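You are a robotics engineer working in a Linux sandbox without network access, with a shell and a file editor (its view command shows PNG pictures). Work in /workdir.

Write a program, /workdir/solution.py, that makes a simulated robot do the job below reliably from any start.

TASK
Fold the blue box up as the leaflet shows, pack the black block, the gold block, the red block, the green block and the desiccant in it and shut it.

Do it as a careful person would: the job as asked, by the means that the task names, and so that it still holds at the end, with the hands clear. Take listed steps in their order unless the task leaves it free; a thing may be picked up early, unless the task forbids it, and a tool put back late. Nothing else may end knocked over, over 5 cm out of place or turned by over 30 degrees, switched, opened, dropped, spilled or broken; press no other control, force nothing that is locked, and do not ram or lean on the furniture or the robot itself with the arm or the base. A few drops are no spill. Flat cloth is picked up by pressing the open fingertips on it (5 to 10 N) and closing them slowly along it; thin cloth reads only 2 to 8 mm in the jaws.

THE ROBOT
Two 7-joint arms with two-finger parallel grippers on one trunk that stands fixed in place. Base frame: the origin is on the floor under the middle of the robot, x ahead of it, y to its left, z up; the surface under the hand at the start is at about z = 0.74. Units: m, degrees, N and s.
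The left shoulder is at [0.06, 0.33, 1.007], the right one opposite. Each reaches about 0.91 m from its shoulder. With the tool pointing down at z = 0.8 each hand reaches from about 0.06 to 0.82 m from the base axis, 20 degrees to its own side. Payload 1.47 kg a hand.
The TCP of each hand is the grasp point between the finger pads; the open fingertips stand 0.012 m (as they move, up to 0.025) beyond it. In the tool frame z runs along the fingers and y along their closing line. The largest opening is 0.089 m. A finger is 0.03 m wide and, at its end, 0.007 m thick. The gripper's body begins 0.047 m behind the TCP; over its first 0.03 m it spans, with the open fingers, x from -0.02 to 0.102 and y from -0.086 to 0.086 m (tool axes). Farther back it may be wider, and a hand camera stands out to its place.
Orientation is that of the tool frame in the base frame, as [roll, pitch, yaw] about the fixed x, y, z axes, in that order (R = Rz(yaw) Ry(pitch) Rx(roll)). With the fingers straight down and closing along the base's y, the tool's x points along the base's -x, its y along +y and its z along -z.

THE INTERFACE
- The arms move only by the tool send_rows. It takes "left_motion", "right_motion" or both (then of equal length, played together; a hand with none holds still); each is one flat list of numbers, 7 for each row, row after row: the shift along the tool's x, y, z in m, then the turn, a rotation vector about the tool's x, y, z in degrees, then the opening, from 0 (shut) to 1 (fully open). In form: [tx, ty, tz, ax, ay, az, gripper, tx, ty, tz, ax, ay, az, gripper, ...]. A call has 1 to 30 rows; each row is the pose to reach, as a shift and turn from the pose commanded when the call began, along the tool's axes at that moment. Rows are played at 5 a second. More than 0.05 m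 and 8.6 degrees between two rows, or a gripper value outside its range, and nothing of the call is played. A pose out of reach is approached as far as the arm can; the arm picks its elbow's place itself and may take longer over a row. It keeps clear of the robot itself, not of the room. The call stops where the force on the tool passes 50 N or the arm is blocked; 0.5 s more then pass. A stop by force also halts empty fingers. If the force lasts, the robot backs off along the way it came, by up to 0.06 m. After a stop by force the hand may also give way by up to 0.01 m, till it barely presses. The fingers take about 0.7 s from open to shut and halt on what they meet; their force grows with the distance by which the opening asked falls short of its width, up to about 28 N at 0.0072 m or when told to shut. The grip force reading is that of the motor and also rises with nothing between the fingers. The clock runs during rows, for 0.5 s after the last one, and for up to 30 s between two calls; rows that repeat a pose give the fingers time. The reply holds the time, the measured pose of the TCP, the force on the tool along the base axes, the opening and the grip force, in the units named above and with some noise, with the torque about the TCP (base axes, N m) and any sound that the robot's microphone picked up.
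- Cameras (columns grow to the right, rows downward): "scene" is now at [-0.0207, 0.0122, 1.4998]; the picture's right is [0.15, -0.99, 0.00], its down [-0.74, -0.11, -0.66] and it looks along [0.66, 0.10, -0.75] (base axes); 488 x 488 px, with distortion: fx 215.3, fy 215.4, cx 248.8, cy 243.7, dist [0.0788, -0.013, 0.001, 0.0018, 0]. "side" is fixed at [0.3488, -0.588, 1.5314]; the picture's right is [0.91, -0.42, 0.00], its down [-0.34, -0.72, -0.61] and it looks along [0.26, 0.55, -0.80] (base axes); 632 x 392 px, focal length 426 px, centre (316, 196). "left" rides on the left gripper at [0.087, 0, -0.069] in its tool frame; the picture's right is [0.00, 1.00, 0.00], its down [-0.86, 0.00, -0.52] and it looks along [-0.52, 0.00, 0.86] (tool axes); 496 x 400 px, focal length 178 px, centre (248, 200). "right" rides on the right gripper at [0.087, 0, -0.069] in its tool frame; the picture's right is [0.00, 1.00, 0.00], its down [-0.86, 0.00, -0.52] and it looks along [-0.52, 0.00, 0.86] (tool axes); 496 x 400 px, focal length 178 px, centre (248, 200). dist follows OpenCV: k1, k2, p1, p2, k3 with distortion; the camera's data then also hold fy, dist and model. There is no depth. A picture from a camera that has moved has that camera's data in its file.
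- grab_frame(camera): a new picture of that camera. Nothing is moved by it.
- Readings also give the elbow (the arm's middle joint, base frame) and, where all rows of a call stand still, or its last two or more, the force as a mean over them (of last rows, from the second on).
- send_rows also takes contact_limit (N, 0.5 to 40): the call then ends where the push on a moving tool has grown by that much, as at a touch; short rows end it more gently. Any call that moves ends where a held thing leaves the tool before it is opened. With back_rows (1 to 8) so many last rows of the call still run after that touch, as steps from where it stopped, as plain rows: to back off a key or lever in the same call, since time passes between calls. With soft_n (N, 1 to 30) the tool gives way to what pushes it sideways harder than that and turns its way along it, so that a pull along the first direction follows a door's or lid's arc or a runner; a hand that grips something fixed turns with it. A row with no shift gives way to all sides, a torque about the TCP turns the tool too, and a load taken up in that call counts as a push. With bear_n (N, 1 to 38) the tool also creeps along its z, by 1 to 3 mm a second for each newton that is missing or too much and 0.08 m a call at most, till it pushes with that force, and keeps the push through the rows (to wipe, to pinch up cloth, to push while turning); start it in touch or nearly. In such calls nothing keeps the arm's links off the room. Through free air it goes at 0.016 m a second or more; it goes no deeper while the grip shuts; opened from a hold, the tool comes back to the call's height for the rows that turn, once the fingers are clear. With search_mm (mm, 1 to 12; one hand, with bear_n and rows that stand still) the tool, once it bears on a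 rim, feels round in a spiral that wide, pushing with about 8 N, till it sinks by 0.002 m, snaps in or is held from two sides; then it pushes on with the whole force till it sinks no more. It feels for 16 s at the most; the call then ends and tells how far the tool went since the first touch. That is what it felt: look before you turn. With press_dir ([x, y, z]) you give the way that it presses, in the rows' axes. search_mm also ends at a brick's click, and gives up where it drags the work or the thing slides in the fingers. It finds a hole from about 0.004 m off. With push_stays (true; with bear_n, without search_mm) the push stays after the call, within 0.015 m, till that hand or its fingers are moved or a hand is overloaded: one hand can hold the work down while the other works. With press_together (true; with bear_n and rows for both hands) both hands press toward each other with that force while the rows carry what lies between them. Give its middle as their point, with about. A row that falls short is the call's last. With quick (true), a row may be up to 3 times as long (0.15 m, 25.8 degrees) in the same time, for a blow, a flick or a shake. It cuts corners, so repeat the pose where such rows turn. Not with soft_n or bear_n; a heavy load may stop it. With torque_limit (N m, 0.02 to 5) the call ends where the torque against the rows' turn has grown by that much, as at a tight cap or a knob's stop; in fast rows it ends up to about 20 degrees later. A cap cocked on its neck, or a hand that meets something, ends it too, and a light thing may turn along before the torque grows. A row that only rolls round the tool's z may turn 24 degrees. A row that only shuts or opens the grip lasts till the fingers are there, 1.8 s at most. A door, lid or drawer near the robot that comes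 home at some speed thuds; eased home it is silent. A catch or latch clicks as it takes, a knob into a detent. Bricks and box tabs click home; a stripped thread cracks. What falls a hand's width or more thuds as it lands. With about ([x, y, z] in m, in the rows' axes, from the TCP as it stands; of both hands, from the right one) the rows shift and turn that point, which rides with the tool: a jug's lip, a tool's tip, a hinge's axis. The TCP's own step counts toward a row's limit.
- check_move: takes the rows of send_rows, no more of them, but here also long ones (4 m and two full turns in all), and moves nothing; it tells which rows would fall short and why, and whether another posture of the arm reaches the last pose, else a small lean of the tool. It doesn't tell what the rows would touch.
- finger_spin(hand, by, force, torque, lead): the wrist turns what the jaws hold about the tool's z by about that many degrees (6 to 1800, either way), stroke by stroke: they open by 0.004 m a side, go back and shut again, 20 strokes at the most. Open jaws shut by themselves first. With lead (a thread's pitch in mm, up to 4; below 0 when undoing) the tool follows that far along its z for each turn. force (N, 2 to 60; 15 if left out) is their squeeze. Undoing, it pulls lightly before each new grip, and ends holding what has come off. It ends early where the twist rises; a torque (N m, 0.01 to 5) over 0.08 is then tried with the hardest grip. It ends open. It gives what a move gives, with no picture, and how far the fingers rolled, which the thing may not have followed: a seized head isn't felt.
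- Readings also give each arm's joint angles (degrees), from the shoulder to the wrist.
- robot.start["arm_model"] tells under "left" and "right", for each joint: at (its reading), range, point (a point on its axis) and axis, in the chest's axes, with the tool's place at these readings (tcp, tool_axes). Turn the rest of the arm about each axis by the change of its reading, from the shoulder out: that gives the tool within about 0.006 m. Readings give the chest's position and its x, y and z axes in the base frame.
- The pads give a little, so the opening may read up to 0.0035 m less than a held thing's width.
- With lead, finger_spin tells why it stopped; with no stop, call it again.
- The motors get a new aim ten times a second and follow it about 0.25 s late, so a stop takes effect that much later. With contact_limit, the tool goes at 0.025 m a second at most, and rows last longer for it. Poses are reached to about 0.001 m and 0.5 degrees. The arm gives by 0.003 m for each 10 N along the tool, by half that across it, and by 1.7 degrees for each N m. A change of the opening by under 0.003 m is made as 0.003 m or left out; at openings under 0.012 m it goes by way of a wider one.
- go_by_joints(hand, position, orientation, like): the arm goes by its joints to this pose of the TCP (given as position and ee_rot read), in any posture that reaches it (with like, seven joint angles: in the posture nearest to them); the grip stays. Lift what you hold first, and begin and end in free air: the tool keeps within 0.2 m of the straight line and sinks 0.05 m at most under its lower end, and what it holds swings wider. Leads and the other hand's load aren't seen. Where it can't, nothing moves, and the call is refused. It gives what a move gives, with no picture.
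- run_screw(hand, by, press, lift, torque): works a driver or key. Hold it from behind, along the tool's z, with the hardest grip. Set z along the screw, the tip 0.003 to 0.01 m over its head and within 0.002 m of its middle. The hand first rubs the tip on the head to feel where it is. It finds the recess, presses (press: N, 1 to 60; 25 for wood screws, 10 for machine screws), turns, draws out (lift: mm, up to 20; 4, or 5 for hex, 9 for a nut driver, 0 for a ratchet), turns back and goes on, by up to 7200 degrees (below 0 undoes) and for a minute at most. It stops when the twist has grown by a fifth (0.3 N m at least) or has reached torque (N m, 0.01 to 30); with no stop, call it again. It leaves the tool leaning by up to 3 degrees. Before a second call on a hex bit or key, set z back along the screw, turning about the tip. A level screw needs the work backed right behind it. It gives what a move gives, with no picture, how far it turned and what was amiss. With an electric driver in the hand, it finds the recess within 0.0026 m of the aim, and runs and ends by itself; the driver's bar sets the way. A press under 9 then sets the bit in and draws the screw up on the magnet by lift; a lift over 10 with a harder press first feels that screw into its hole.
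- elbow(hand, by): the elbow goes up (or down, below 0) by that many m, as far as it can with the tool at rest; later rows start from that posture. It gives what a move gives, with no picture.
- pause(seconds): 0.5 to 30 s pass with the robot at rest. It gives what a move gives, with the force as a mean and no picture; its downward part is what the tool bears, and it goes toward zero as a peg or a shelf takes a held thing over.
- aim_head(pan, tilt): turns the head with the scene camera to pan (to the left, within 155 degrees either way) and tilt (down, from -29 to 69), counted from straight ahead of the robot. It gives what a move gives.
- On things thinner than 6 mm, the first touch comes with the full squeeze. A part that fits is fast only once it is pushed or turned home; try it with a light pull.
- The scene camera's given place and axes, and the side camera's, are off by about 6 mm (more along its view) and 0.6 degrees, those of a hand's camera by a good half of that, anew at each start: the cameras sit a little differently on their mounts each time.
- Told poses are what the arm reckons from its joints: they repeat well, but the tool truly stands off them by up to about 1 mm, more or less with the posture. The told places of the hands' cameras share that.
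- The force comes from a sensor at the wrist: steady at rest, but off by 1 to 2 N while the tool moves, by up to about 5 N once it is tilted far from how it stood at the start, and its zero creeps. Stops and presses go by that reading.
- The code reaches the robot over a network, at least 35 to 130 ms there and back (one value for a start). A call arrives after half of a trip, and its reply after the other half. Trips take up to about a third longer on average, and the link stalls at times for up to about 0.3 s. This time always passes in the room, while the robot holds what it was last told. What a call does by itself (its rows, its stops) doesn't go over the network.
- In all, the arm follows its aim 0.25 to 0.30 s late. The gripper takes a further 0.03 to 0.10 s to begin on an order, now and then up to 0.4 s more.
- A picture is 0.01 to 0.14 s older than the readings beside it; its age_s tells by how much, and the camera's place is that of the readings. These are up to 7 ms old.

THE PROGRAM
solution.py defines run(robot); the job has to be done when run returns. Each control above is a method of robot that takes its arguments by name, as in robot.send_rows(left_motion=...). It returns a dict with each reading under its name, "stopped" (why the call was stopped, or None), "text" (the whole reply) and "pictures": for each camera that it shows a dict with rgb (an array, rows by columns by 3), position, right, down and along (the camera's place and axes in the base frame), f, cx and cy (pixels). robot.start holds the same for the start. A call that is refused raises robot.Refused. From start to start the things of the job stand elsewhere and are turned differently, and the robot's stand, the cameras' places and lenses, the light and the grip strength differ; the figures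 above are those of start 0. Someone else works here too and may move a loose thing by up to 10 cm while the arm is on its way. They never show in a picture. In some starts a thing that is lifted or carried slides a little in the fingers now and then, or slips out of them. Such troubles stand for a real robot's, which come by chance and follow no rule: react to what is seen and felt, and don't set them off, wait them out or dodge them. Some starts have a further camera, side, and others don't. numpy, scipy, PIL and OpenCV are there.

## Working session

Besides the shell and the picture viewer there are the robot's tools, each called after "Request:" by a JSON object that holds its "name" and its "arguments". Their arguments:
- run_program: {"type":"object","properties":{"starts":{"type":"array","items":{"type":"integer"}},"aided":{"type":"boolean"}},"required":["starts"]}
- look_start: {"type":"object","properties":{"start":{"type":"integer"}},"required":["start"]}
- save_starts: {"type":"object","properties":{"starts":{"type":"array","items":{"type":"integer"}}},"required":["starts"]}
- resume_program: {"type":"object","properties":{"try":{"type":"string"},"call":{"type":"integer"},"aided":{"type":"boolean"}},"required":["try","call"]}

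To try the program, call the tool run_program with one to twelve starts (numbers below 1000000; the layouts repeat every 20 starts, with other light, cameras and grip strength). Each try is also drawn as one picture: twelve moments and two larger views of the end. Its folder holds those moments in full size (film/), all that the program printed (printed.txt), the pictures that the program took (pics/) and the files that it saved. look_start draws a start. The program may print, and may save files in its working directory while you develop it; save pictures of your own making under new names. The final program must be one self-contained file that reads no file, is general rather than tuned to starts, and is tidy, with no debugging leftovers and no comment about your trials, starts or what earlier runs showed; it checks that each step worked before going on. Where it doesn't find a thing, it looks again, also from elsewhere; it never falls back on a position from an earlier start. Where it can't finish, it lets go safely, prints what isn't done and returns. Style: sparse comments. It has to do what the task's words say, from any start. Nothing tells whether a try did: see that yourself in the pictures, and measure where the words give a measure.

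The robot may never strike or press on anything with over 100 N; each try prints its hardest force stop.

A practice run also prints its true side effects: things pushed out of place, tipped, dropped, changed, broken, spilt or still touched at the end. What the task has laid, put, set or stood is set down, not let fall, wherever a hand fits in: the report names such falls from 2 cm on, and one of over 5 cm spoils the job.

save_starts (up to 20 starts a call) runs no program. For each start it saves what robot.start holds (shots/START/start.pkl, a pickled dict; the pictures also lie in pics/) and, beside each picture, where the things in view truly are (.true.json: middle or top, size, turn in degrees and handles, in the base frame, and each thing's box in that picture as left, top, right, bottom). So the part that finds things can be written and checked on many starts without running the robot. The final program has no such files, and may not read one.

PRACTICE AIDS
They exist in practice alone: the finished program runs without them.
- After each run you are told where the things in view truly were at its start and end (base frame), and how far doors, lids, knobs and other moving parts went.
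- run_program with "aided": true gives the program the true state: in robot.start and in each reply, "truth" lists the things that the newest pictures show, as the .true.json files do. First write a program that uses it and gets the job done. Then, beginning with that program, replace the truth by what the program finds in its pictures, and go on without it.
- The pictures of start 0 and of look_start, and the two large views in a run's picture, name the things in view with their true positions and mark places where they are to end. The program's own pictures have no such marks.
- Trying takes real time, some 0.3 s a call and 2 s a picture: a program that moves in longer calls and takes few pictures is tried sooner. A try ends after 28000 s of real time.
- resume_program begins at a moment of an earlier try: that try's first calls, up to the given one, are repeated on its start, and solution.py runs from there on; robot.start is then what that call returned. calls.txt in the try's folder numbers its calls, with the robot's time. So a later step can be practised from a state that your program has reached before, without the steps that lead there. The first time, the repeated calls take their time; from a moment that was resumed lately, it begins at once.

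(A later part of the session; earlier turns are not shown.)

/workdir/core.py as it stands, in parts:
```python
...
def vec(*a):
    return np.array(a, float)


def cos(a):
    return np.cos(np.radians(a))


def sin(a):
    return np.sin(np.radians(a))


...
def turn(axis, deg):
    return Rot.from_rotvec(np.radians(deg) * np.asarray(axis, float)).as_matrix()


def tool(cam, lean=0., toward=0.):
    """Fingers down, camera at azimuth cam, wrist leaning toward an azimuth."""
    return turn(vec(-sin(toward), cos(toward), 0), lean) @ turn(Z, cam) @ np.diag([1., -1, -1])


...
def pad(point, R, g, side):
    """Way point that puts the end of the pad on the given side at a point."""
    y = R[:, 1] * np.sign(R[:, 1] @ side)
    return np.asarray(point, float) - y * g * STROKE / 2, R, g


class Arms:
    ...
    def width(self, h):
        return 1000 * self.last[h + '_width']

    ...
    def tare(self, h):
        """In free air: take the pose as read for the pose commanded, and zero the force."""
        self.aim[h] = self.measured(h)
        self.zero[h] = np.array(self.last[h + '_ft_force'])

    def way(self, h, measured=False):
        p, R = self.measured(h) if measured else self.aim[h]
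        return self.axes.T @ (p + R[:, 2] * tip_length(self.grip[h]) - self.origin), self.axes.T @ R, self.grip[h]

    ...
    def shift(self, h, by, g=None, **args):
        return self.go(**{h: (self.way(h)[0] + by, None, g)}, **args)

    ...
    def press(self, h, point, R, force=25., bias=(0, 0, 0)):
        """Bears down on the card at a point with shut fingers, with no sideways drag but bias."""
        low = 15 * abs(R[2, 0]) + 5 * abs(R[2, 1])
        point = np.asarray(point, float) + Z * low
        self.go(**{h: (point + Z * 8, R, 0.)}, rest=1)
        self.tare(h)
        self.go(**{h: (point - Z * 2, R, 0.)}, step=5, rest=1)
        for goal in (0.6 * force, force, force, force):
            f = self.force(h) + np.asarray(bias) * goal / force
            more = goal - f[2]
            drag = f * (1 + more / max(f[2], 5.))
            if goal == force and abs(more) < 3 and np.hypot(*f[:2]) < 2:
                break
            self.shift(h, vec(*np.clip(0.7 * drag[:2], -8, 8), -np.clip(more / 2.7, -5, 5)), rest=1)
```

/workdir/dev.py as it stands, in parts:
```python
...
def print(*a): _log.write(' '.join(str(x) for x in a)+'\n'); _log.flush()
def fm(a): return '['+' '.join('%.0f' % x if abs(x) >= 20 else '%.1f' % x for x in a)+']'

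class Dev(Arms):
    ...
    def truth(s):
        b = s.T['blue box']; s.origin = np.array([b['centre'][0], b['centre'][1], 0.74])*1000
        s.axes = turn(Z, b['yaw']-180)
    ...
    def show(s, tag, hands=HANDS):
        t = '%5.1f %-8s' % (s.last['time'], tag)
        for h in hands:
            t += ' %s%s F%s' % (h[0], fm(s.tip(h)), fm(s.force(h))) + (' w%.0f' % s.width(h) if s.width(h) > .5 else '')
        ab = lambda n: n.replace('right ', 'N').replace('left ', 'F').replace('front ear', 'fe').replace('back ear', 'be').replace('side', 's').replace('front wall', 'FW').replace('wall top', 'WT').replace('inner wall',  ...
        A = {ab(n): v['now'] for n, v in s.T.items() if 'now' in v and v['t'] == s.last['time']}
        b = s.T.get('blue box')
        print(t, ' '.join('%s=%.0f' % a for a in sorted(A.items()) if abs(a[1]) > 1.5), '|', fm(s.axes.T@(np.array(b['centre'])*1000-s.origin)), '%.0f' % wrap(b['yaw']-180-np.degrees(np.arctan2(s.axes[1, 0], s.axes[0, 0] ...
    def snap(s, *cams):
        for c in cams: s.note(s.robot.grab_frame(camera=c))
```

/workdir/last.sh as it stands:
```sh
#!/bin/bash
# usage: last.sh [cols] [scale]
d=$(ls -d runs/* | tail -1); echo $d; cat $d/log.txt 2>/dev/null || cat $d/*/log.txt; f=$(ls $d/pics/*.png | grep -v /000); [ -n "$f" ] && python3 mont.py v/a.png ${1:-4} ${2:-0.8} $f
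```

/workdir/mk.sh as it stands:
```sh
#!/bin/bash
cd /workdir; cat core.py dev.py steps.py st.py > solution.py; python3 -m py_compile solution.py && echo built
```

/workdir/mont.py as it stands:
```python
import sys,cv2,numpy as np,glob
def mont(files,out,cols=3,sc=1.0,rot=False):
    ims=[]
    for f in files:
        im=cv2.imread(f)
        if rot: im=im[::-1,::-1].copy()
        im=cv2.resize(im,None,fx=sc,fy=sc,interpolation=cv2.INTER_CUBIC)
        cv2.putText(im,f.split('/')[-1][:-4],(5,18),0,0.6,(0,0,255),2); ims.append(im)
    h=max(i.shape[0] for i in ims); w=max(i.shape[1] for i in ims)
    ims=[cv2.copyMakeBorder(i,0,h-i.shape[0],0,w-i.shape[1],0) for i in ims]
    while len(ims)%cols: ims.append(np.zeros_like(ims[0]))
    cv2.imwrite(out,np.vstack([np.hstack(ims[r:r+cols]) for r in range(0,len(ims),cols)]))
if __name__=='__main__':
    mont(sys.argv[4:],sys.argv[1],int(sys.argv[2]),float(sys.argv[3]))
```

```bash
cd /workdir && ./last.sh 2 1.0
```

```text
runs/020_start12
  0.0 start    l[-132 153 276] F[0.0 0.0 0.0] w89 r[-61 -176 224] F[0.0 0.0 0.0] w89  | [0.0 0.0 1.0] 0  
 15.6 press    l[41 19.9 5.2] F[1.1 -2.0 22] r[-100 -50 100] F[-0.0 0.1 0.2] w88  | [1.0 0.1 1.0] 0  
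4 0 8 3 in F[-11.7 -3.0 4.6] 2.4 dz0.0 F[-10.3 -1.1 -0.8] 7.6 dz0.2 F[-10.9 -1.2 -1.4] 10.4 dz0.3 F[-10.1 -0.9 -2.0] rest -0.0
4 0 8 1 in F[-12.2 -3.5 6.7] 1.5 dz0.3 F[-9.9 -1.1 -0.6] 7.2 dz0.3 F[-10.4 -0.8 -1.1] 9.3 dz0.6 F[-10.0 -0.4 -1.6] rest -0.0
4 0 12 3 in F[-16.8 -3.3 6.9] 1.0 dz0.6 F[-13.5 -0.6 -0.5] 7.0 dz0.4 F[-13.1 -1.1 -1.0] 8.8 dz0.3 F[-14.0 -1.8 -1.3] rest -0.0
4 0 12 1 in F[-17.0 -5.7 7.7] 0.8 dz0.2 F[-14.5 -1.1 0.0] 6.3 dz0.3 F[-14.7 -1.4 -0.5] 9.7 dz0.2 F[-14.3 -1.0 -0.9] rest -0.0
4 0 5 1 in F[-7.4 -1.8 5.4] 2.5 dz0.2 F[-6.3 0.3 -0.6] 7.9 dz0.5 F[-6.1 0.4 -1.6] 9.4 dz0.9 F[-6.8 -0.1 -1.5] rest -0.0
2.5 0 8 3 in F[-14.3 -4.1 6.1] 1.5 dz-0.1 F[-12.0 -1.1 -0.6] 6.6 dz0.2 F[-11.7 -0.8 -1.4] 10.5 dz0.2 F[-11.2 -0.1 -1.7] rest -0.0
2.5 0 8 1 in F[-12.8 -3.4 6.0] 2.2 dz0.1 F[-10.6 -0.4 -0.6] 7.3 dz0.5 F[-10.9 -0.3 -1.4] 10.1 dz0.2 F[-10.8 -0.6 -1.7] rest -0.0
2.5 0 12 3 in F[-16.7 -3.7 7.1] 1.8 dz0.1 F[-14.0 -1.0 -0.6] 7.6 dz0.4 F[-13.2 -0.7 -0.8] 9.6 dz0.3 F[-13.1 -1.4 -1.2] rest -0.0
2.5 0 12 1 in F[-18.8 -5.5 8.3] 0.9 dz0.2 F[-15.1 -1.5 -0.5] 6.5 dz-0.1 F[-14.9 -1.2 -0.8] 8.6 dz0.3 F[-16.0 -2.0 -0.7] rest 0.0
2.5 0 5 1 in F[-9.0 -2.1 3.8] 2.3 dz0.1 F[-8.0 -0.6 -0.8] 8.2 dz0.3 F[-7.4 0.2 -2.0] 10.3 dz0.4 F[-7.3 0.5 -2.5] rest -0.0
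4 15 8 3 in F[-13.5 -2.4 6.2] 1.4 dz0.1 F[-11.4 -0.9 -0.6] 6.1 dz0.2 F[-11.1 -0.7 -1.2] 8.9 dz0.4 F[-11.8 -1.2 -1.4] rest -0.0
4 15 8 1 in F[-13.3 -2.5 6.1] 1.8 dz0.2 F[-11.3 0.0 -0.4] 6.6 dz0.1 F[-11.3 -0.9 -0.6] 9.5 dz0.2 F[-11.2 -0.9 -1.2] rest -0.0
4 15 12 3 in F[-18.2 -3.7 6.7] 1.1 dz0.3 F[-15.5 -2.0 -0.2] 6.7 dz0.2 F[-15.3 -2.0 -0.2] 9.1 dz0.1 F[-14.6 -1.5 -1.1] rest -0.0
4 15 12 1 in F[-18.0 -3.8 7.9] 1.4 dz0.4 F[-14.9 -2.1 -0.2] 6.6 dz0.0 F[-14.6 -2.2 -0.5] 8.5 dz0.0 F[-15.4 -3.0 -0.6] rest -0.0
4 15 5 1 in F[-7.1 -0.1 3.2] 2.7 dz0.2 F[-5.8 0.1 -0.8] 7.5 dz0.5 F[-7.1 -0.3 -1.8] 10.6 dz0.3 F[-6.9 1.1 -2.4] rest -0.0
```

```bash
cd /workdir && python3 - <<'E'
s=open('core.py').read()
i=s.index("        for goal in (0.6")
s=s[:i]+'''        for goal in (0.6 * force,) + (force,) * 5:
            f = self.force(h) + np.asarray(bias) * goal / force
            more = goal - f[2]
            drag = f * (1 + max(more, 0) / max(f[2], 8.))
            if goal == force and abs(more) < 2.5 and np.hypot(*f[:2]) < 2.5:
                break
            self.shift(h, vec(*np.clip(0.7 * drag[:2], -8, 8), -np.clip(more / 2.2, -5, 5)), rest=1)
'''
open('core.py','w').write(s)
E
cat > steps.py <<'E'

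def release(A, h, up=90):
    A.go(**{h: (A.tip(h) + Z * 2,)}, step=4)
    A.shift(h, Z * up)


class Flap:
    """A panel that lies flat beyond a crease, worked by the pad of one hand's outer finger."""

    def __init__(self, A, h, hinge, out, length, R):
        self.A, self.h, self.hinge, self.out, self.length, self.R = A, h, np.array(hinge, float), out, length, R

    def at(self, r, z, g=1.):
        return pad(self.hinge + self.out * r + Z * z, self.R, g, self.out)

    def go(self, way, **args):
        return self.A.go(**{self.h: way}, **args)

    def where(self, measured=True):
        tip, R, g = self.A.way(self.h, measured)
        p = 2 * tip - pad(tip, R, g, self.out)[0] - self.hinge
        return vec(p @ self.out, p[2])

    def force(self):
        f = self.A.force(self.h)
        return vec(f @ self.out, f[2])

    def lift(self, push, to):
        L = self.length
        self.go([self.at(L + 8, 40), self.at(L + 8, 7)], rest=1)
        self.A.tare(self.h)
        self.go([self.at(L + 8, -0.5), self.at(L, -0.5), self.at(L - 0.7 * push, -0.5)], step=3)
        print('  edge', fm(self.where()), fm(self.force()))
        self.hinge += self.out * (self.where()[0] - L)
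        best, out = 0., []
        for _ in range(14):
            p, aim = self.where(), self.where(False)
            angle = np.degrees(np.arctan2(p[1] - 1, p[0]))
            along = vec(cos(angle), sin(angle))
            axial = self.force() @ along
            out.append('%.0f:%.0f,%.1f' % (angle, axial, self.force() @ vec(sin(angle), -cos(angle))))
            if axial < 0.3 * push:
                break
            best = angle
            if angle > to - 2:
                break
            aim = aim - along * np.clip(0.6 * (push - axial), -3, 3)
            self.go([self.at(*turn(Z, a)[:2, :2] @ aim) for a in (2.5, 5, 7.5)], step=8)
        print('  lift', *out)
        return best

    def fold(self, rest, over, look=lambda t: None):
        L = self.length
        below = min(11., L * sin(rest) - 3)
        def edge(a, lead, g=1.):
            return self.at(L * cos(a) + 1.5 * sin(a) - lead, L * sin(a) - below, g)
        def poke(a):
            return self.at((L - below) * cos(a) + 1.5 * sin(a), 1.5 + (L - below) * sin(a) - 1.5 * cos(a), 0.35)
        self.go([self.at(L * cos(rest) + 10, self.where()[1]), edge(rest, -10), edge(rest, 0)], step=8); look('rel')
        self.go([edge(rest, 5)] + [edge(a, np.interp(a, (40, 80), (5, 2)), np.interp(a, (40, 75), (1, .35)))
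                                   for a in np.arange(rest + 5, 86, 5)], step=6); look('85')
        if over > 90:
            self.go([poke(a) for a in np.linspace(95, over, 9)], step=6, rest=1); look('over')
            self.go([poke(a) for a in np.linspace(over, 70, 8)], step=8); look('back')


def sides(A, over=145):
    A.go(left=((120, 150, 150), tool(180), 1), right=((-100, -150, 150), tool(180), 0))
    A.go(left=((120, 120, 120), tool(270)), right=((-60, -50, 100), tool(90)))
    A.press('right', (-40, 0, 3), tool(90, 25, 190), 28, bias=X * -4); A.show('press'); A.truth()
    F = Flap(A, 'left', (81.5, 0, 0), X, 48, tool(-90, 4, 0))
    a = F.lift(13, 45)
    F.fold(0.6 * (a - 10), over, lambda t: A.show(t, ['left'])); A.shift('left', Z * 70)
    release(A, 'right'); A.show('far'); A.truth()
    A.go(left=((40, 120, 120), tool(0, 30, 80), 0), right=((-100, -50, 100), tool(90), 1))
    A.press('left', (30, 20, 3), tool(0, 30, 80), 28, bias=X * 4); A.show('press'); A.truth()
    F = Flap(A, 'right', (-81.5, -5, 0), -X, 48, tool(90, 4, 180))
    a = F.lift(13, 45)
    F.fold(0.6 * (a - 10), over, lambda t: A.show(t, ['right'])); A.shift('right', Z * 70)
    release(A, 'left'); A.show('near'); A.truth()


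def sweep(hinge, flat, inward, R, angle, radius, z):
    """Where shut fingers touch the outer face of a panel that is turned by an angle from flat toward inward."""
    d = flat * cos(angle) + inward * sin(angle)
    m = flat * sin(angle) - inward * cos(angle)
    reach = 15 * abs(m @ R[:, 0]) + 6.7 * abs(m @ R[:, 1]) + max(0., 20 * m @ R[:, 2])
    return np.linalg.solve([d, m, Z], [radius + d @ hinge, 1.5 + reach + m @ hinge, z]), R, 0.


def ears(A, end, over=150, side=72):
    worker, holder = ('left', 'right') if end > 0 else ('right', 'left')
    R = tool(0)
    A.go(**{worker: ((-110, end * 150, 110), R, 0), holder: ((-10, -end * 100, 110), tool(0, 25, -90 * end), 0)})
    A.press(holder, (-10, -end * 30, 3), tool(0, 25, -90 * end), 12); A.show('press'); A.truth()
    for s in (-1, 1):
        hinge = vec(s * 81.5, 84.5 if end > 0 else -83.5, 1.5)
        inward = vec(-s * sin(side), 0, cos(side))
        at = lambda a: sweep(hinge, Y * end, inward, R, a, 36, 28)
        p = at(-12)[0]
        A.go(**{worker: [(p + Z * 60, R, 0), at(-12)]})
        A.go(**{worker: [at(a) for a in np.linspace(0, 90, 7)]}, step=12); A.show('90', [worker])
        A.go(**{worker: [at(a) for a in np.linspace(100, over, 5)]}, step=12, rest=1); A.show('over', [worker])
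        A.go(**{worker: [at(a) for a in np.linspace(over, 65, 6)]}, step=12)
        A.shift(worker, Z * 60); A.show('free', [worker])
    release(A, holder); A.truth()
E
cat > st.py <<'E'

def run(robot):
    A = Dev(robot); A.truth(); A.show('start')
    sides(A)
    A.go(right=((-100, -100, 120), tool(0), 0))
    ears(A, 1); ears(A, -1)
    A.go(left=((0, 250, 150), tool(0)), right=((0, -250, 150), tool(0)))
    A.snap('scene', 'side'); A.show('end')
E
./mk.sh
```

```text
built
```

Request:
{"name": "run_program", "arguments": {"starts": [12], "aided": true}}

```text
start 12: the program ran to its end; ended at 151 s after 89 calls; force stops 0; side effects: none; picture: runs/021_start12/film.png
truly, at the start (base frame, m): blue box middle [0.525, 0.058, 0.741], turned 175.0 degrees; black block middle [0.732, 0.325, 0.758], turned 167.0 degrees; blue box inside top [0.525, 0.057, 0.743], turned 175.0 degrees; gold block middle [0.73, 0.235, 0.758], turned -101.0 degrees; red block middle [0.747, 0.068, 0.758], turned -102.0 degrees; green block middle [0.732, -0.123, 0.758], turned 12.0 degrees; desiccant middle [0.752, -0.053, 0.754], turned -65.0 degrees; blue box right lid wing middle [0.41, -0.153, 0.741], turned to 0.0 degrees (shut 90.0, open 0.0); blue box lid middle [0.506, -0.158, 0.741], turned to 0.0 degrees (shut 90.0, open 0.0); blue box right back ear middle [0.409, -0.043, 0.741], turned to 0.0 degrees (shut 90.0, open 0.0); blue box back wall middle [0.515, -0.053, 0.741], turned to -0.0 degrees (shut 90.0, open 0.0); blue box lid flap middle [0.497, -0.259, 0.741], turned to 0.0 degrees (shut 90.0, open 0.0); blue box left lid wing middle [0.601, -0.17, 0.741], turned to 0.0 degrees (shut 90.0, open 0.0); blue box right front ear middle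 [0.429, 0.18, 0.741], turned to -0.0 degrees (shut 90.0, open 0.0); blue box left back ear middle [0.621, -0.061, 0.741], turned to 0.0 degrees (shut 90.0, open 0.0); blue box right side middle [0.419, 0.068, 0.741], turned to 0.0 degrees (shut 90.0, open 0.0)
truly, at the end (base frame, m): blue box middle [0.526, 0.061, 0.741], turned 176.0 degrees; black block middle [0.732, 0.325, 0.758], turned 167.0 degrees; blue box inside top [0.526, 0.059, 0.743], turned 176.0 degrees; gold block middle [0.73, 0.235, 0.758], turned -101.0 degrees; red block middle [0.747, 0.068, 0.758], turned -102.0 degrees; green block middle [0.732, -0.123, 0.758], turned 12.0 degrees; desiccant middle [0.752, -0.053, 0.754], turned -65.0 degrees; blue box lid middle [0.511, -0.156, 0.742], turned to -0.0 degrees (shut 90.0, open 0.0); blue box lid flap middle [0.504, -0.257, 0.741], turned to 0.0 degrees (shut 90.0, open 0.0); blue box inner wall middle [0.538, 0.227, 0.742], turned to -0.0 degrees (shut 90.0, open 0.0); blue box right lid wing middle [0.415, -0.153, 0.742], turned to 0.0 degrees (shut 90.0, open 0.0); blue box left lid wing middle [0.606, -0.166, 0.742], turned to 0.0 degrees (shut 90.0, open 0.0); blue box wall top middle [0.536, 0.199, 0.742], turned to -0.0 degrees (shut 90.0, open 0.0); blue box right front ear middle [0.466, 0.156, 0.776], turned to 75.2 degrees (shut 90.0, open 0.0); blue box left front ear middle [0.599, 0.147, 0.776], turned to 73.8 degrees (shut 90.0, open 0.0); blue box front wall middle [0.534, 0.172, 0.742], turned to 0.0 degrees (shut 90.0, open 0.0)
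truly, parts that move: blue box right lid wing turns from 90 (shut) to 0 (open) degrees: 0 at the start, 0 to 0 on the way, 0 at the end; blue box lid turns from 90 (shut) to 0 (open) degrees: 0 at the start, 0 to 0 on the way, -0 at the end; blue box right back ear turns from 90 (shut) to 0 (open) degrees: 0 at the start, -1 to 145 on the way, 74.7 at the end; blue box back wall turns from 90 (shut) to 0 (open) degrees: -0 at the start, -0 to 0.2 on the way, 0 at the end; blue box lid flap turns from 90 (shut) to 0 (open) degrees: 0 at the start, 0 to 0 on the way, 0 at the end; blue box left lid wing turns from 90 (shut) to 0 (open) degrees: 0 at the start, 0 to 0 on the way, 0 at the end; blue box right front ear turns from 90 (shut) to 0 (open) degrees: -0 at the start, -1 to 145.4 on the way, 75.2 at the end; blue box left back ear turns from 90 (shut) to 0 (open) degrees: 0 at the start, -0.3 to 143.7 on the way, 74.5 at the end
```

```bash
cd /workdir && ./last.sh 2 1.3
```

```text
runs/021_start12
  0.0 start    l[-132 153 276] F[0.0 0.0 0.0] w89 r[-61 -176 224] F[0.0 0.0 0.0] w89  | [0.0 0.0 1.0] 0  
 14.9 press    l[119 119 120] F[-0.1 0.2 0.1] w89 r[-41 0.0 4.1] F[2.1 -1.4 28]  | [-1.1 0.9 1.0] 0  
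  edge [46 3.3] [13.5 -0.2]
  lift 3:14,0.9 8:12,2.6 14:12,4.4 21:12,5.0 28:11,5.1 35:11,5.1 42:12,5.1 48:12,5.0
 31.1 rel      l[81 0.2 10.4] F[0.4 -0.1 0.4] w89 Fs=19 | [-4.1 0.6 1.0] 1  
 34.3 85       l[73 0.3 39] F[4.2 -0.6 0.7] w32 Fs=78 | [-4.1 0.6 1.0] 1  
 37.1 over     l[38 -0.3 29] F[2.8 0.4 3.6] w32 Fs=134 | [-4.1 0.6 1.0] 1  
 39.4 back     l[79 0.2 37] F[0.5 -0.2 0.3] w32 Fs=72 | [-4.1 0.6 1.0] 1  
 44.4 far      l[80 0.4 105] F[0.0 -0.1 0.2] w31 r[-44 -0.9 97] F[0.2 -0.3 0.1] Fs=69 | [-4.1 0.6 1.0] 1  
 57.0 press    l[33 21 5.1] F[-2.1 -1.2 26] r[-101 -50 101] F[-0.1 -0.2 -0.1] w89 Fs=69 | [2.0 0.1 1.0] -1  
  edge [48 0.2] [13.3 5.4]
  lift -1:13,-5.6 1:11,0.4 6:12,2.0 11:13,3.5 17:13,4.7 24:14,5.0 33:15,5.3 41:14,5.1 50:16,5.7
 73.9 rel      r[-82 -4.9 10.8] F[-0.2 -0.1 -0.1] w89 Fs=69 Ns=19 | [4.0 0.3 1.0] 1  
 77.1 85       r[-73 -2.9 37] F[-3.6 1.6 -0.6] w32 Fs=69 Ns=77 | [4.0 0.3 1.0] 1  
 79.9 over     r[-37 -2.3 28] F[-2.3 0.4 5.6] w31 Fs=69 Ns=135 | [4.0 0.3 1.0] 1  
 82.1 back     r[-80 -4.7 36] F[0.0 0.0 0.2] w31 Fs=69 Ns=70 | [4.0 0.3 1.0] 1  
 86.3 near     l[35 23 97] F[-0.6 -0.2 -0.3] r[-79 -4.4 106] F[0.3 0.0 0.2] w31 Fs=69 Ns=70 | [3.9 1.3 2.0] 1  
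 97.1 press    l[-110 150 110] F[-0.3 -0.0 -0.3] r[-10.1 -30 3.7] F[0.4 0.7 9.9] Fs=69 Ns=69 | [0.0 0.0 1.0] 0  
101.5 90       l[-52 92 28] F[-0.7 0.8 -0.1] Fs=69 Nfe=102 Ns=82 | [0.0 0.0 1.0] 0  
103.3 over     l[-55 62 29] F[0.5 0.4 -0.2] Fs=69 Nfe=145 Ns=66 | [0.0 0.0 1.0] 0  
106.4 free     l[-63 115 88] F[-0.4 0.3 -0.9] Fs=69 Nfe=75 Ns=64 | [0.0 0.0 1.0] 0  
111.7 90       l[52 93 28] F[0.1 1.2 0.0] Ffe=99 Fs=82 Nfe=75 Ns=64 | [0.0 0.0 1.0] 0  
113.6 over     l[55 62 28] F[-0.5 0.6 0.1] Ffe=143 Fs=66 Nfe=75 Ns=64 | [0.0 0.0 1.0] 0  
116.7 free     l[62 115 88] F[-0.2 0.1 -0.5] Ffe=74 Fs=66 Ns=64 | [0.0 0.0 1.0] 0  
126.2 press    l[-9.7 29 4.7] F[-1.1 0.0 10.4] r[-110 -150 111] F[0.1 0.3 -0.4] Ffe=74 Fs=66 Nfe=75 Ns=64 | [0.1 -1.0 1.0] 0  
130.6 90       r[-52 -92 29] F[-0.0 -1.3 0.1] Ffe=74 Fs=66 Nbe=101 Nfe=75 Ns=82 | [0.0 0.0 1.0] 0  
132.4 over     r[-56 -60 28] F[0.2 -0.3 -0.2] Ffe=74 Fs=66 Nbe=145 Nfe=75 Ns=67 | [0.0 0.0 1.0] 0  
135.5 free     r[-64 -114 88] F[0.3 -0.1 -0.6] Ffe=74 Fs=66 Nbe=75 Nfe=75 Ns=65 | [0.0 0.0 1.0] 0  
140.7 90       r[52 -91 28] F[0.5 -1.0 0.4] Fbe=102 Ffe=74 Fs=82 Nbe=75 Nfe=75 Ns=65 | [0.0 0.0 1.0] 0  
142.6 over     r[55 -61 29] F[-0.2 -0.6 0.1] Fbe=144 Ffe=74 Fs=65 Nbe=75 Nfe=75 Ns=65 | [-0.1 1.0 1.0] 0  
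145.9 free     r[63 -113 88] F[0.2 -0.3 -0.4] Fbe=74 Ffe=74 Fs=64 Nfe=75 Ns=65 | [-0.1 1.0 1.0] 0  
150.6 end      l[-0.1 250 150] F[-0.2 -0.0 -1.1] r[-0.7 -250 150] F[0.3 0.0 -0.3] Ffe=74 Nfe=75 | [0.0 0.0 1.0] 0  
```

```bash
cd /workdir && tail -3 runs/021*/calls.txt && cat > st.py <<'E'

def run(robot):
    A = Dev(robot); A.truth(); A.show('start'); A.grip = {'left': 0, 'right': 0}
    A.go(left=((0, 150, 110), tool(0), 1), right=((0, -100, 110), tool(0, 30, -90), 0))
    A.press('right', (0, -50, 3), tool(0, 30, -90), 24, bias=Y * -3); A.show('press'); A.truth()
    F = Flap(A, 'left', (0, 86.5, 0), Y, 104, tool(0, 4, 90))
    sh = lambda t: A.show(t, ['left'])
    a = F.lift(7, 40); sh('lift'); print(F.hinge)
    F.fold(0.6 * (a - 10), 0, sh); A.snap('side', 'left', 'right')
    for r, z in ((0, 94), (-8, 94), (-15, 92), (-25, 86), (-33, 78), (-38, 68), (-41, 58), (-41, 52), (-41, 46)):
        F.go(F.at(r, z, .35), step=6, rest=1); sh('%d %d' % (r, z))
    A.snap('side', 'left', 'right'); A.show('end')
E
./mk.sh
```

```text
87 150.6 s send_rows
88 150.6 s grab_frame
89 150.7 s grab_frame
built
```

Request:
{"name": "resume_program", "arguments": {"try": "021_start12", "call": 89, "aided": true}}

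```text
start 12: the program ran to its end; ended at 191 s after 33 calls; force stops 0; side effects: sb box is still touched; picture: runs/022_start12/film.png
truly, at the start (base frame, m): blue box middle [0.525, 0.058, 0.741], turned 175.0 degrees; black block middle [0.732, 0.325, 0.758], turned 167.0 degrees; blue box inside top [0.525, 0.057, 0.743], turned 175.0 degrees; gold block middle [0.73, 0.235, 0.758], turned -101.0 degrees; red block middle [0.747, 0.068, 0.758], turned -102.0 degrees; green block middle [0.732, -0.123, 0.758], turned 12.0 degrees; desiccant middle [0.752, -0.053, 0.754], turned -65.0 degrees; blue box right lid wing middle [0.41, -0.153, 0.741], turned to 0.0 degrees (shut 90.0, open 0.0); blue box lid middle [0.506, -0.158, 0.741], turned to 0.0 degrees (shut 90.0, open 0.0); blue box right back ear middle [0.409, -0.043, 0.741], turned to 0.0 degrees (shut 90.0, open 0.0); blue box back wall middle [0.515, -0.053, 0.741], turned to -0.0 degrees (shut 90.0, open 0.0); blue box lid flap middle [0.497, -0.259, 0.741], turned to 0.0 degrees (shut 90.0, open 0.0); blue box left lid wing middle [0.601, -0.17, 0.741], turned to 0.0 degrees (shut 90.0, open 0.0); blue box right front ear middle [0.429, 0.18, 0.741], turned to -0.0 degrees (shut 90.0, open 0.0); blue box left back ear middle [0.621, -0.061, 0.741], turned to 0.0 degrees (shut 90.0, open 0.0); blue box right side middle [0.419, 0.068, 0.741], turned to 0.0 degrees (shut 90.0, open 0.0)
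truly, at the end (base frame, m): blue box middle [0.526, 0.058, 0.741], turned 176.0 degrees; black block middle [0.732, 0.325, 0.758], turned 167.0 degrees; blue box inside top [0.526, 0.057, 0.743], turned 176.0 degrees; gold block middle [0.73, 0.235, 0.758], turned -101.0 degrees; red block middle [0.747, 0.068, 0.758], turned -102.0 degrees; green block middle [0.732, -0.123, 0.758], turned 12.0 degrees; desiccant middle [0.752, -0.053, 0.754], turned -65.0 degrees; blue box back wall middle [0.519, -0.053, 0.741], turned to 0.2 degrees (shut 90.0, open 0.0); blue box right back ear middle [0.452, -0.027, 0.775], turned to 74.6 degrees (shut 90.0, open 0.0); blue box left back ear middle [0.588, -0.037, 0.775], turned to 74.5 degrees (shut 90.0, open 0.0); blue box right front ear middle [0.466, 0.153, 0.776], turned to 75.1 degrees (shut 90.0, open 0.0); blue box left front ear middle [0.599, 0.145, 0.776], turned to 73.7 degrees (shut 90.0, open 0.0); blue box front wall middle [0.534, 0.169, 0.742], turned to 0.8 degrees (shut 90.0, open 0.0); blue box right side middle [0.434, 0.065, 0.764], turned to 64.7 degrees (shut 90.0, open 0.0); blue box left side middle [0.618, 0.052, 0.764], turned to 64.3 degrees (shut 90.0, open 0.0); blue box wall top middle [0.536, 0.197, 0.742], turned to -0.8 degrees (shut 90.0, open 0.0)
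truly, parts that move: blue box right lid wing turns from 90 (shut) to 0 (open) degrees: 0 at the start, 0 to 0 on the way, 0 at the end; blue box lid turns from 90 (shut) to 0 (open) degrees: 0 at the start, 0 to 0 on the way, -0 at the end; blue box right back ear turns from 90 (shut) to 0 (open) degrees: 0 at the start, -1 to 145 on the way, 74.6 at the end; blue box back wall turns from 90 (shut) to 0 (open) degrees: -0 at the start, -0 to 0.2 on the way, 0.2 at the end; blue box lid flap turns from 90 (shut) to 0 (open) degrees: 0 at the start, 0 to 0 on the way, 0 at the end; blue box left lid wing turns from 90 (shut) to 0 (open) degrees: 0 at the start, 0 to 0 on the way, 0 at the end; blue box right front ear turns from 90 (shut) to 0 (open) degrees: -0 at the start, -1 to 145.4 on the way, 75.1 at the end; blue box left back ear turns from 90 (shut) to 0 (open) degrees: 0 at the start, -0.3 to 143.7 on the way, 74.5 at the end
```

```bash
cd /workdir && ./last.sh 3 1.0
```

```text
runs/022_start12
150.7 start    l[-0.1 250 150] F[-0.1 -0.1 -0.4] r[-0.8 -250 150] F[0.0 0.0 0.0] Ffe=74 Nfe=75 | [0.0 0.0 1.0] 0  
161.4 press    l[-0.9 150 110] F[-0.3 -0.3 -0.6] w89 r[-0.4 -52 3.3] F[-2.6 2.1 25] Fbe=74 Ffe=74 Fs=64 Nbe=75 Nfe=75 Ns=65 | [0.1 -2.0 1.0] 0  
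  edge [103 1.3] [5.0 3.7]
  lift 0:5,-3.7 6:6,0.4 13:6,0.7 21:6,1.2 29:0,-0.4
170.0 lift     l[0.4 126 51] F[0.4 -0.1 0.4] w89 Fbe=74 Ffe=74 Nbe=75 Nfe=75 Ns=65 | [0.1 -1.0 1.0] 0  
[ 0.         85.69696602  0.        ]
173.0 rel      l[0.6 144 6.3] F[0.6 -0.1 -0.2] w89 Fbe=74 Ffe=74 Nbe=75 Nfe=75 Ns=65 | [0.1 -1.0 1.0] 0  
179.5 85       l[-0.1 84 95] F[0.2 -0.2 -0.3] w31 Fbe=74 Ffe=74 Fs=64 Nbe=75 Nfe=75 Ns=65 | [0.1 -1.0 1.0] 0  
181.2 0 94     l[-0.2 70 95] F[0.5 -0.4 0.3] w31 Fbe=74 Ffe=74 Fs=64 Nbe=75 Nfe=75 Ns=65 | [0.1 -1.0 1.0] 0  
182.4 -8 94    l[-0.0 62 95] F[0.3 -0.7 -0.2] w31 Fbe=74 Ffe=74 Fs=64 Nbe=75 Nfe=75 Ns=65 | [0.1 -1.0 1.0] 0  
183.7 -15 92   l[0.4 55 93] F[0.4 -0.8 -0.2] w31 Fbe=74 Ffe=74 Fs=64 Nbe=75 Nfe=75 Ns=65 | [0.1 -1.0 1.0] 0  
184.9 -25 86   l[0.3 45 87] F[0.4 -0.6 0.0] w31 Fbe=74 Ffe=74 Fs=64 Nbe=75 Nfe=75 Ns=65 | [0.1 -1.0 1.0] 0  
186.1 -33 78   l[-0.4 37 79] F[0.4 -0.6 0.1] w31 Fbe=74 Ffe=74 Fs=64 Nbe=75 Nfe=75 Ns=65 | [0.1 -1.0 1.0] 0  
187.3 -38 68   l[0.6 31 69] F[0.3 -0.5 -0.4] w31 Fbe=74 Ffe=74 Fs=64 Nbe=75 Nfe=75 Ns=65 | [0.1 -1.0 1.0] 0  
188.5 -41 58   l[0.2 30 60] F[0.1 -0.2 -0.1] w31 Fbe=74 Ffe=74 Fs=64 Nbe=75 Nfe=75 Ns=65 | [0.1 -1.0 1.0] 0  
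189.5 -41 52   l[0.2 29 53] F[-0.2 -0.2 -0.1] w31 Fbe=74 Ffe=74 Fs=64 Nbe=75 Nfe=75 Ns=65 | [0.1 -1.0 1.0] 0  
190.6 -41 46   l[-0.1 29 47] F[0.0 -0.4 0.1] w31 Fbe=74 Ffe=74 Fs=64 Nbe=75 Nfe=75 Ns=65 | [0.1 -1.0 1.0] 0  
190.6 end      l[-0.1 29 47] F[0.0 -0.4 0.1] w31 r[0.2 -51 3.3] F[-2.4 0.1 26] Fbe=74 Ffe=74 Fs=64 Nbe=75 Nfe=75 Ns=65 | [0.1 -1.0 1.0] 0  
```

View /workdir/v/a.png

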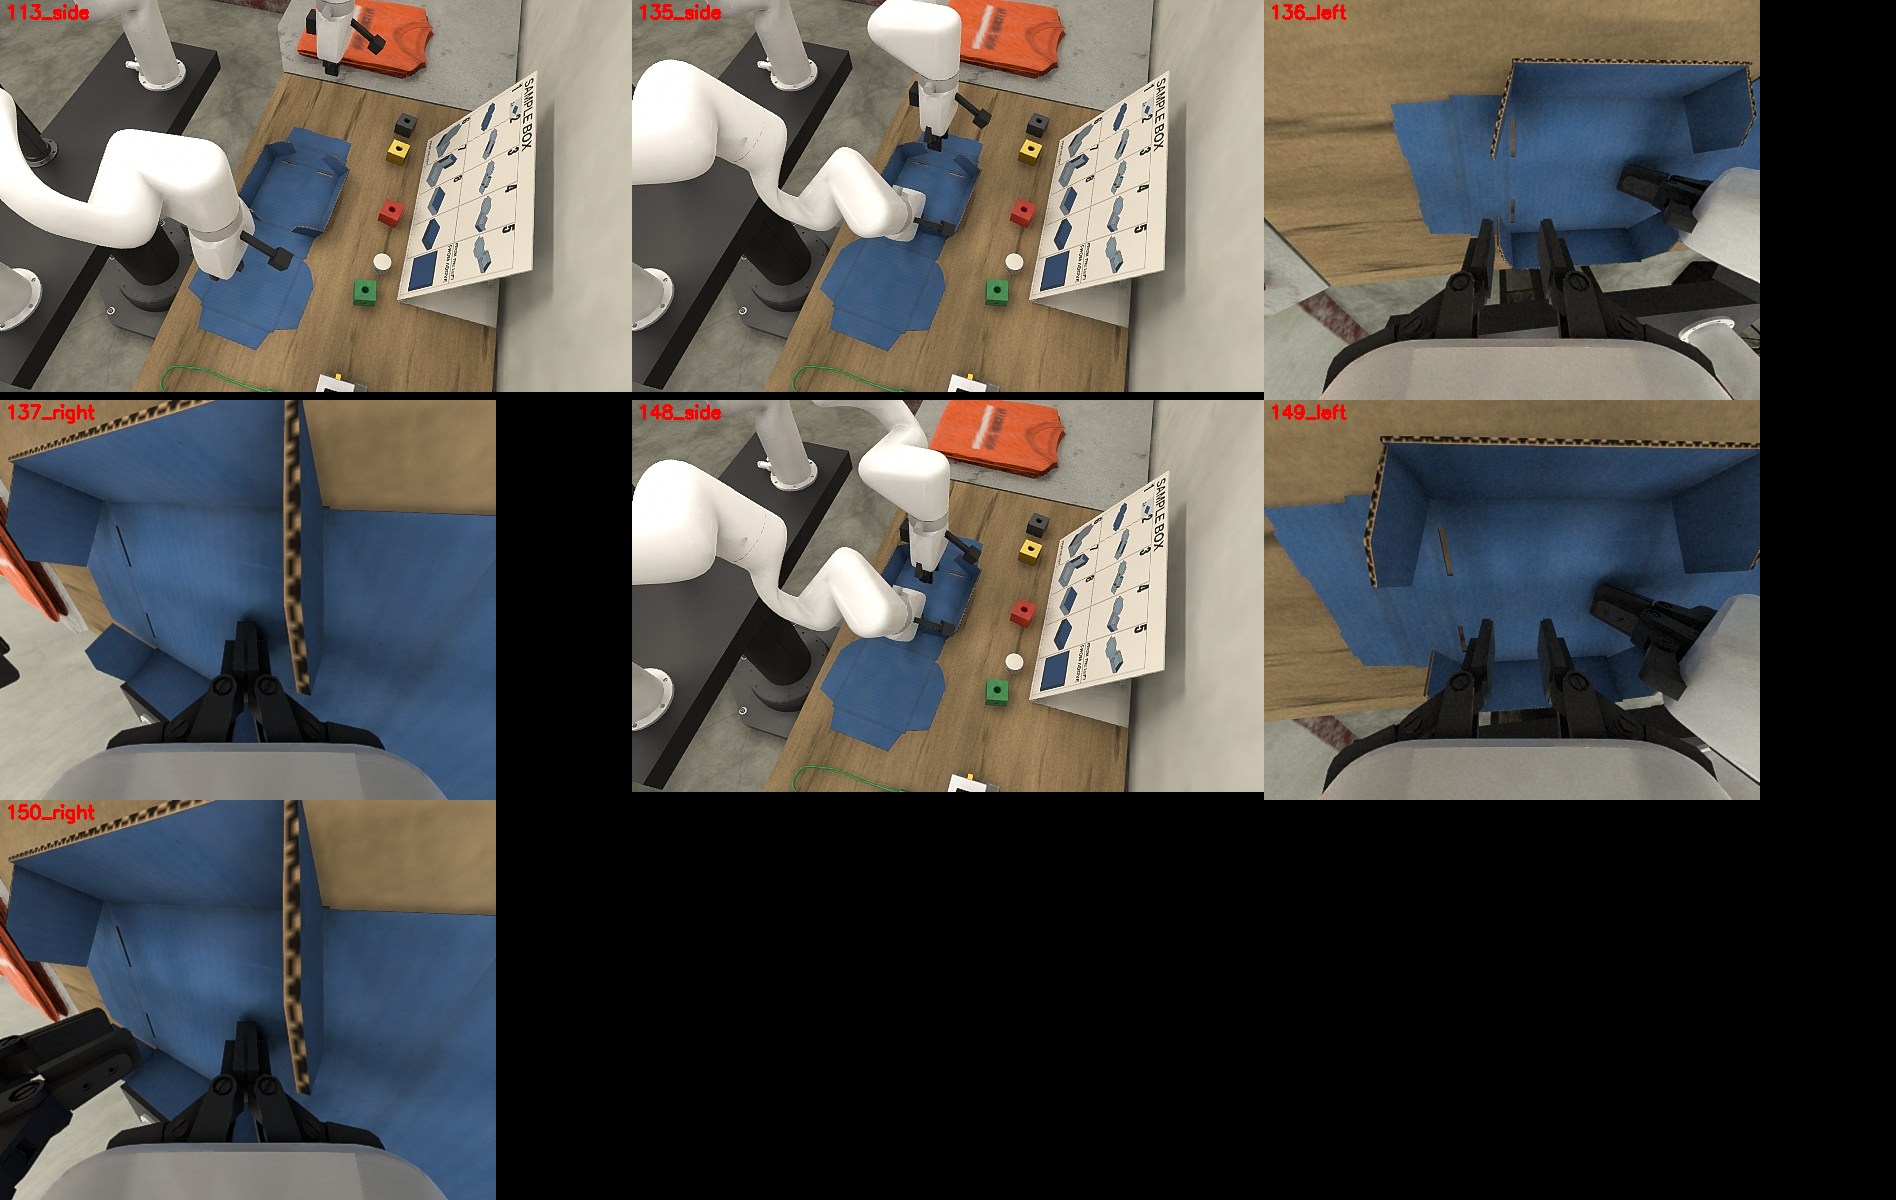

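```bash
cd /workdir && sed -n 90,100p runs/022*/calls.txt | tr '\n' ';' && cat > st.py <<'E'

def run(robot):
    A = Dev(robot); A.truth(); A.show('start'); A.grip = {'left': 0, 'right': 0}
    A.go(left=((0, 150, 110), tool(0), 1), right=((0, -100, 110), tool(0, 30, -90), 0))
    A.press('right', (0, -50, 3), tool(0, 30, -90), 24, bias=Y * -3); A.show('press'); A.truth()
    L = 104
    for push, da in ((7, 3), (11, 3)):
        F = Flap(A, 'left', (0, 86.5, 0), Y, 104, tool(0, 4, 90))
        F.go([F.at(L + 8, 40), F.at(L + 8, 7)], rest=1); A.tare('left')
        F.go([F.at(L + 8, -0.5), F.at(L, -0.5), F.at(L - push, -0.5)], step=3)
        for a in range(da, 43, da):
            F.go(F.at((L - push) * cos(a), (L - push) * sin(a)), step=3)
            n = [A.T[k] for k in ('front wall', 'wall top', 'inner wall')]
            a1, a2, a3 = [k['now'] for k in n]
            e = 49.5 * vec(cos(a1), sin(a1)) + 7 * vec(cos(a1 + a2), sin(a1 + a2)) + 47.5 * vec(cos(a1 + a2 + a3), sin(a1 + a2 + a3)) + vec(0, 1.5)
            t = a1 + a2 + a3; d = F.where() - e
            print(a, [k['now'] if k['t'] == A.last['time'] else None for k in n], 'along %.1f across %.1f' % (d @ vec(cos(t), sin(t)), d @ vec(-sin(t), cos(t))), fm(F.force()))
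            if a > 6 and abs(F.force()[0]) < 1: break
        else: break
E
./mk.sh
```

```text
90 152.5 s send_rows;91 154.1 s send_rows;92 155.3 s send_rows;93 156.4 s send_rows;94 157.4 s send_rows;95 158.4 s send_rows;96 159.4 s send_rows;97 160.4 s send_rows;98 161.4 s send_rows;99 162.9 s send_rows;100 165.1 s send_rows;built
```

Request:
{"name": "resume_program", "arguments": {"try": "021_start12", "call": 89, "aided": true}}

```text
start 12: the program ran to its end; ended at 191 s after 34 calls; force stops 0; side effects: sb box is still touched; picture: runs/023_start12/film.png
truly, at the start (base frame, m): blue box middle [0.525, 0.058, 0.741], turned 175.0 degrees; black block middle [0.732, 0.325, 0.758], turned 167.0 degrees; blue box inside top [0.525, 0.057, 0.743], turned 175.0 degrees; gold block middle [0.73, 0.235, 0.758], turned -101.0 degrees; red block middle [0.747, 0.068, 0.758], turned -102.0 degrees; green block middle [0.732, -0.123, 0.758], turned 12.0 degrees; desiccant middle [0.752, -0.053, 0.754], turned -65.0 degrees; blue box right lid wing middle [0.41, -0.153, 0.741], turned to 0.0 degrees (shut 90.0, open 0.0); blue box lid middle [0.506, -0.158, 0.741], turned to 0.0 degrees (shut 90.0, open 0.0); blue box right back ear middle [0.409, -0.043, 0.741], turned to 0.0 degrees (shut 90.0, open 0.0); blue box back wall middle [0.515, -0.053, 0.741], turned to -0.0 degrees (shut 90.0, open 0.0); blue box lid flap middle [0.497, -0.259, 0.741], turned to 0.0 degrees (shut 90.0, open 0.0); blue box left lid wing middle [0.601, -0.17, 0.741], turned to 0.0 degrees (shut 90.0, open 0.0); blue box right front ear middle [0.429, 0.18, 0.741], turned to -0.0 degrees (shut 90.0, open 0.0); blue box left back ear middle [0.621,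 -0.061, 0.741], turned to 0.0 degrees (shut 90.0, open 0.0); blue box right side middle [0.419, 0.068, 0.741], turned to 0.0 degrees (shut 90.0, open 0.0)
truly, at the end (base frame, m): blue box middle [0.526, 0.056, 0.741], turned 176.0 degrees; black block middle [0.732, 0.325, 0.758], turned 167.0 degrees; blue box inside top [0.526, 0.054, 0.743], turned 176.0 degrees; gold block middle [0.73, 0.235, 0.758], turned -101.0 degrees; red block middle [0.747, 0.068, 0.758], turned -102.0 degrees; green block middle [0.732, -0.123, 0.758], turned 12.0 degrees; desiccant middle [0.752, -0.053, 0.754], turned -65.0 degrees; blue box back wall middle [0.519, -0.055, 0.741], turned to 0.3 degrees (shut 90.0, open 0.0); blue box front wall middle [0.533, 0.167, 0.742], turned to 0.4 degrees (shut 90.0, open 0.0); blue box wall top middle [0.535, 0.195, 0.742], turned to 3.6 degrees (shut 90.0, open 0.0); blue box right back ear middle [0.453, -0.03, 0.775], turned to 74.6 degrees (shut 90.0, open 0.0); blue box left back ear middle [0.588, -0.039, 0.775], turned to 74.5 degrees (shut 90.0, open 0.0); blue box inner wall middle [0.537, 0.222, 0.743], turned to -1.6 degrees (shut 90.0, open 0.0); blue box right front ear middle [0.466, 0.151, 0.776], turned to 75.1 degrees (shut 90.0, open 0.0); blue box left front ear middle [0.599, 0.143, 0.776], turned to 73.7 degrees (shut 90.0, open 0.0); blue box right side middle [0.434, 0.062, 0.764], turned to 64.7 degrees (shut 90.0, open 0.0)
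truly, parts that move: blue box right lid wing turns from 90 (shut) to 0 (open) degrees: 0 at the start, 0 to 0 on the way, 0 at the end; blue box lid turns from 90 (shut) to 0 (open) degrees: 0 at the start, 0 to 0 on the way, -0 at the end; blue box right back ear turns from 90 (shut) to 0 (open) degrees: 0 at the start, 0 to 74.7 on the way, 74.6 at the end; blue box back wall turns from 90 (shut) to 0 (open) degrees: -0 at the start, -0 to 0.3 on the way, 0.3 at the end; blue box lid flap turns from 90 (shut) to 0 (open) degrees: 0 at the start, 0 to 0 on the way, 0 at the end; blue box left lid wing turns from 90 (shut) to 0 (open) degrees: 0 at the start, 0 to 0 on the way, 0 at the end; blue box right front ear turns from 90 (shut) to 0 (open) degrees: -0 at the start, -0 to 75.2 on the way, 75.1 at the end; blue box left back ear turns from 90 (shut) to 0 (open) degrees: 0 at the start, 0 to 74.5 on the way, 74.5 at the end
```

```bash
cd /workdir && ./last.sh 3 1.0
```

```text
runs/023_start12
150.7 start    l[-0.1 250 150] F[-0.1 -0.1 -0.4] r[-0.8 -250 150] F[0.0 0.0 0.0] Ffe=74 Nfe=75 | [0.0 0.0 1.0] 0  
161.4 press    l[-0.9 150 110] F[-0.3 -0.3 -0.6] w89 r[-0.4 -52 3.3] F[-2.2 1.8 25] Fbe=74 Ffe=74 Fs=64 Nbe=75 Nfe=75 Ns=65 | [0.1 -2.0 1.0] 0  
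3 [1.1, 0.9, 0.7] along -1.4 across -0.0 [7.8 0.7]
6 [2.4, 2.5, 2.3] along -1.7 across 0.1 [7.2 0.6]
9 [3.7, 4.4, 4.1] along -2.1 across -0.0 [7.3 0.6]
12 [5.4, 5.7, 5.2] along -2.1 across -0.1 [6.5 0.5]
15 [6.9, 6.8, 6.2] along -2.2 across 0.2 [6.3 1.0]
18 [9.0, 8.3, 7.5] along -2.2 across 0.2 [5.6 0.6]
21 [10.4, 9.7, 8.8] along -2.3 across 0.7 [5.6 1.2]
24 [11.9, 10.9, 10.0] along -2.3 across 0.7 [6.0 1.1]
27 [13.4, 12.4, 11.3] along -2.4 across 1.1 [6.0 1.5]
30 [0.9, -0.8, -0.8] along -20.9 across 46.6 [0.1 0.1]
3 [0.8, 1.3, 1.2] along -3.2 across -0.1 [10.9 0.4]
6 [1.0, 4.1, 4.0] along -3.3 across 0.1 [10.7 0.5]
9 [1.5, 6.2, 6.0] along -3.7 across 0.4 [10.4 1.1]
12 [2.7, 8.2, 7.9] along -3.7 across 0.5 [9.5 1.3]
15 [4.6, 8.8, 8.4] along -3.9 across 0.8 [9.1 1.4]
18 [5.7, 10.5, 9.9] along -3.8 across 1.1 [8.6 1.8]
21 [7.7, 12.1, 11.4] along -3.7 across 1.2 [7.2 2.0]
24 [9.0, 13.5, 12.7] along -3.7 across 1.7 [7.8 1.8]
27 [10.0, 15.3, 14.2] along -3.7 across 1.9 [7.2 2.1]
30 [10.6, 20.2, 14.3] along -3.3 across 2.5 [6.7 2.2]
33 [0.4, 3.6, -1.6] along -24.3 across 47.2 [-0.3 0.3]
```

```bash
cd /workdir && python3 - <<'E'
s=open('steps.py').read()
s=s.replace('''    def at(self, r, z, g=1.):
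        return pad(self.hinge + self.out * r + Z * z, self.R, g, self.out)
''','''    def at(self, r, z, g=1., lean=0., side=1):
        R = turn(np.cross(Z, self.out), lean) @ self.R
        return pad(self.hinge + self.out * r + Z * z, R, g, self.out * side)
''')
s=s.replace("def lift(self, push, to):","def lift(self, push, to, follow=0.3):")
s=s.replace("self.go([self.at(*turn(Z, a)[:2, :2] @ aim) for a in (2.5, 5, 7.5)], step=8)","self.go([self.at(*turn(Z, a)[:2, :2] @ aim, 1., -follow * max(0, angle + a - 12)) for a in (2, 4, 6)], step=8)")
s=s.replace("            if axial < 0.3","            out[-1] += str([self.A.T[k]['now'] for k in getattr(self, 'names', ())] or '')\n            if axial < 0.3")
open('steps.py','w').write(s)
E
cat > st.py <<'E'

def run(robot):
    A = Dev(robot); A.truth(); A.show('start'); A.grip = {'left': 0, 'right': 0}
    A.go(left=((0, 150, 110), tool(0), 1), right=((0, -100, 110), tool(0, 30, -90), 0))
    A.press('right', (0, -50, 3), tool(0, 30, -90), 24, bias=Y * -3); A.show('press'); A.truth()
    F = Flap(A, 'left', (0, 136, 0), Y, 54.5, tool(0, 4, 90)); F.names = ('front wall', 'wall top', 'inner wall')
    def sh(t): print('%5.1f' % A.last['time'], t, fm(A.tip('left')), fm(A.force('left')), 'w%.0f' % A.width('left'), [A.T[k]['now'] if A.T[k]['t'] == A.last['time'] else None for k in F.names+('right side', 'left side', 'right front ear', 'left front ear') if k in A.T])
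    a = F.lift(9, 55, 0.55); sh('lift'); print(F.hinge)
    F.fold(15, 0, sh)
    F.R = tool(0)
    F.go(F.at(1.5, 40, .3)); sh('up'); F.go(F.at(1.5, 32, .3)); sh('down'); F.go(F.at(1.5, 32, 0), rest=2); sh('grip'); A.snap('side', 'right')
    p0 = A.tip('left'); H = F.hinge - Y * 49.5
    for a in range(10, 91, 10):
        A.go(left=(vec(0, H[1] + 49.5 * cos(a), 32 + 49.5 * sin(a)), None, 0), step=5); sh('FW%d' % a)
    A.snap('side', 'right'); A.show('end')
E
./mk.sh
```

```text
built
```

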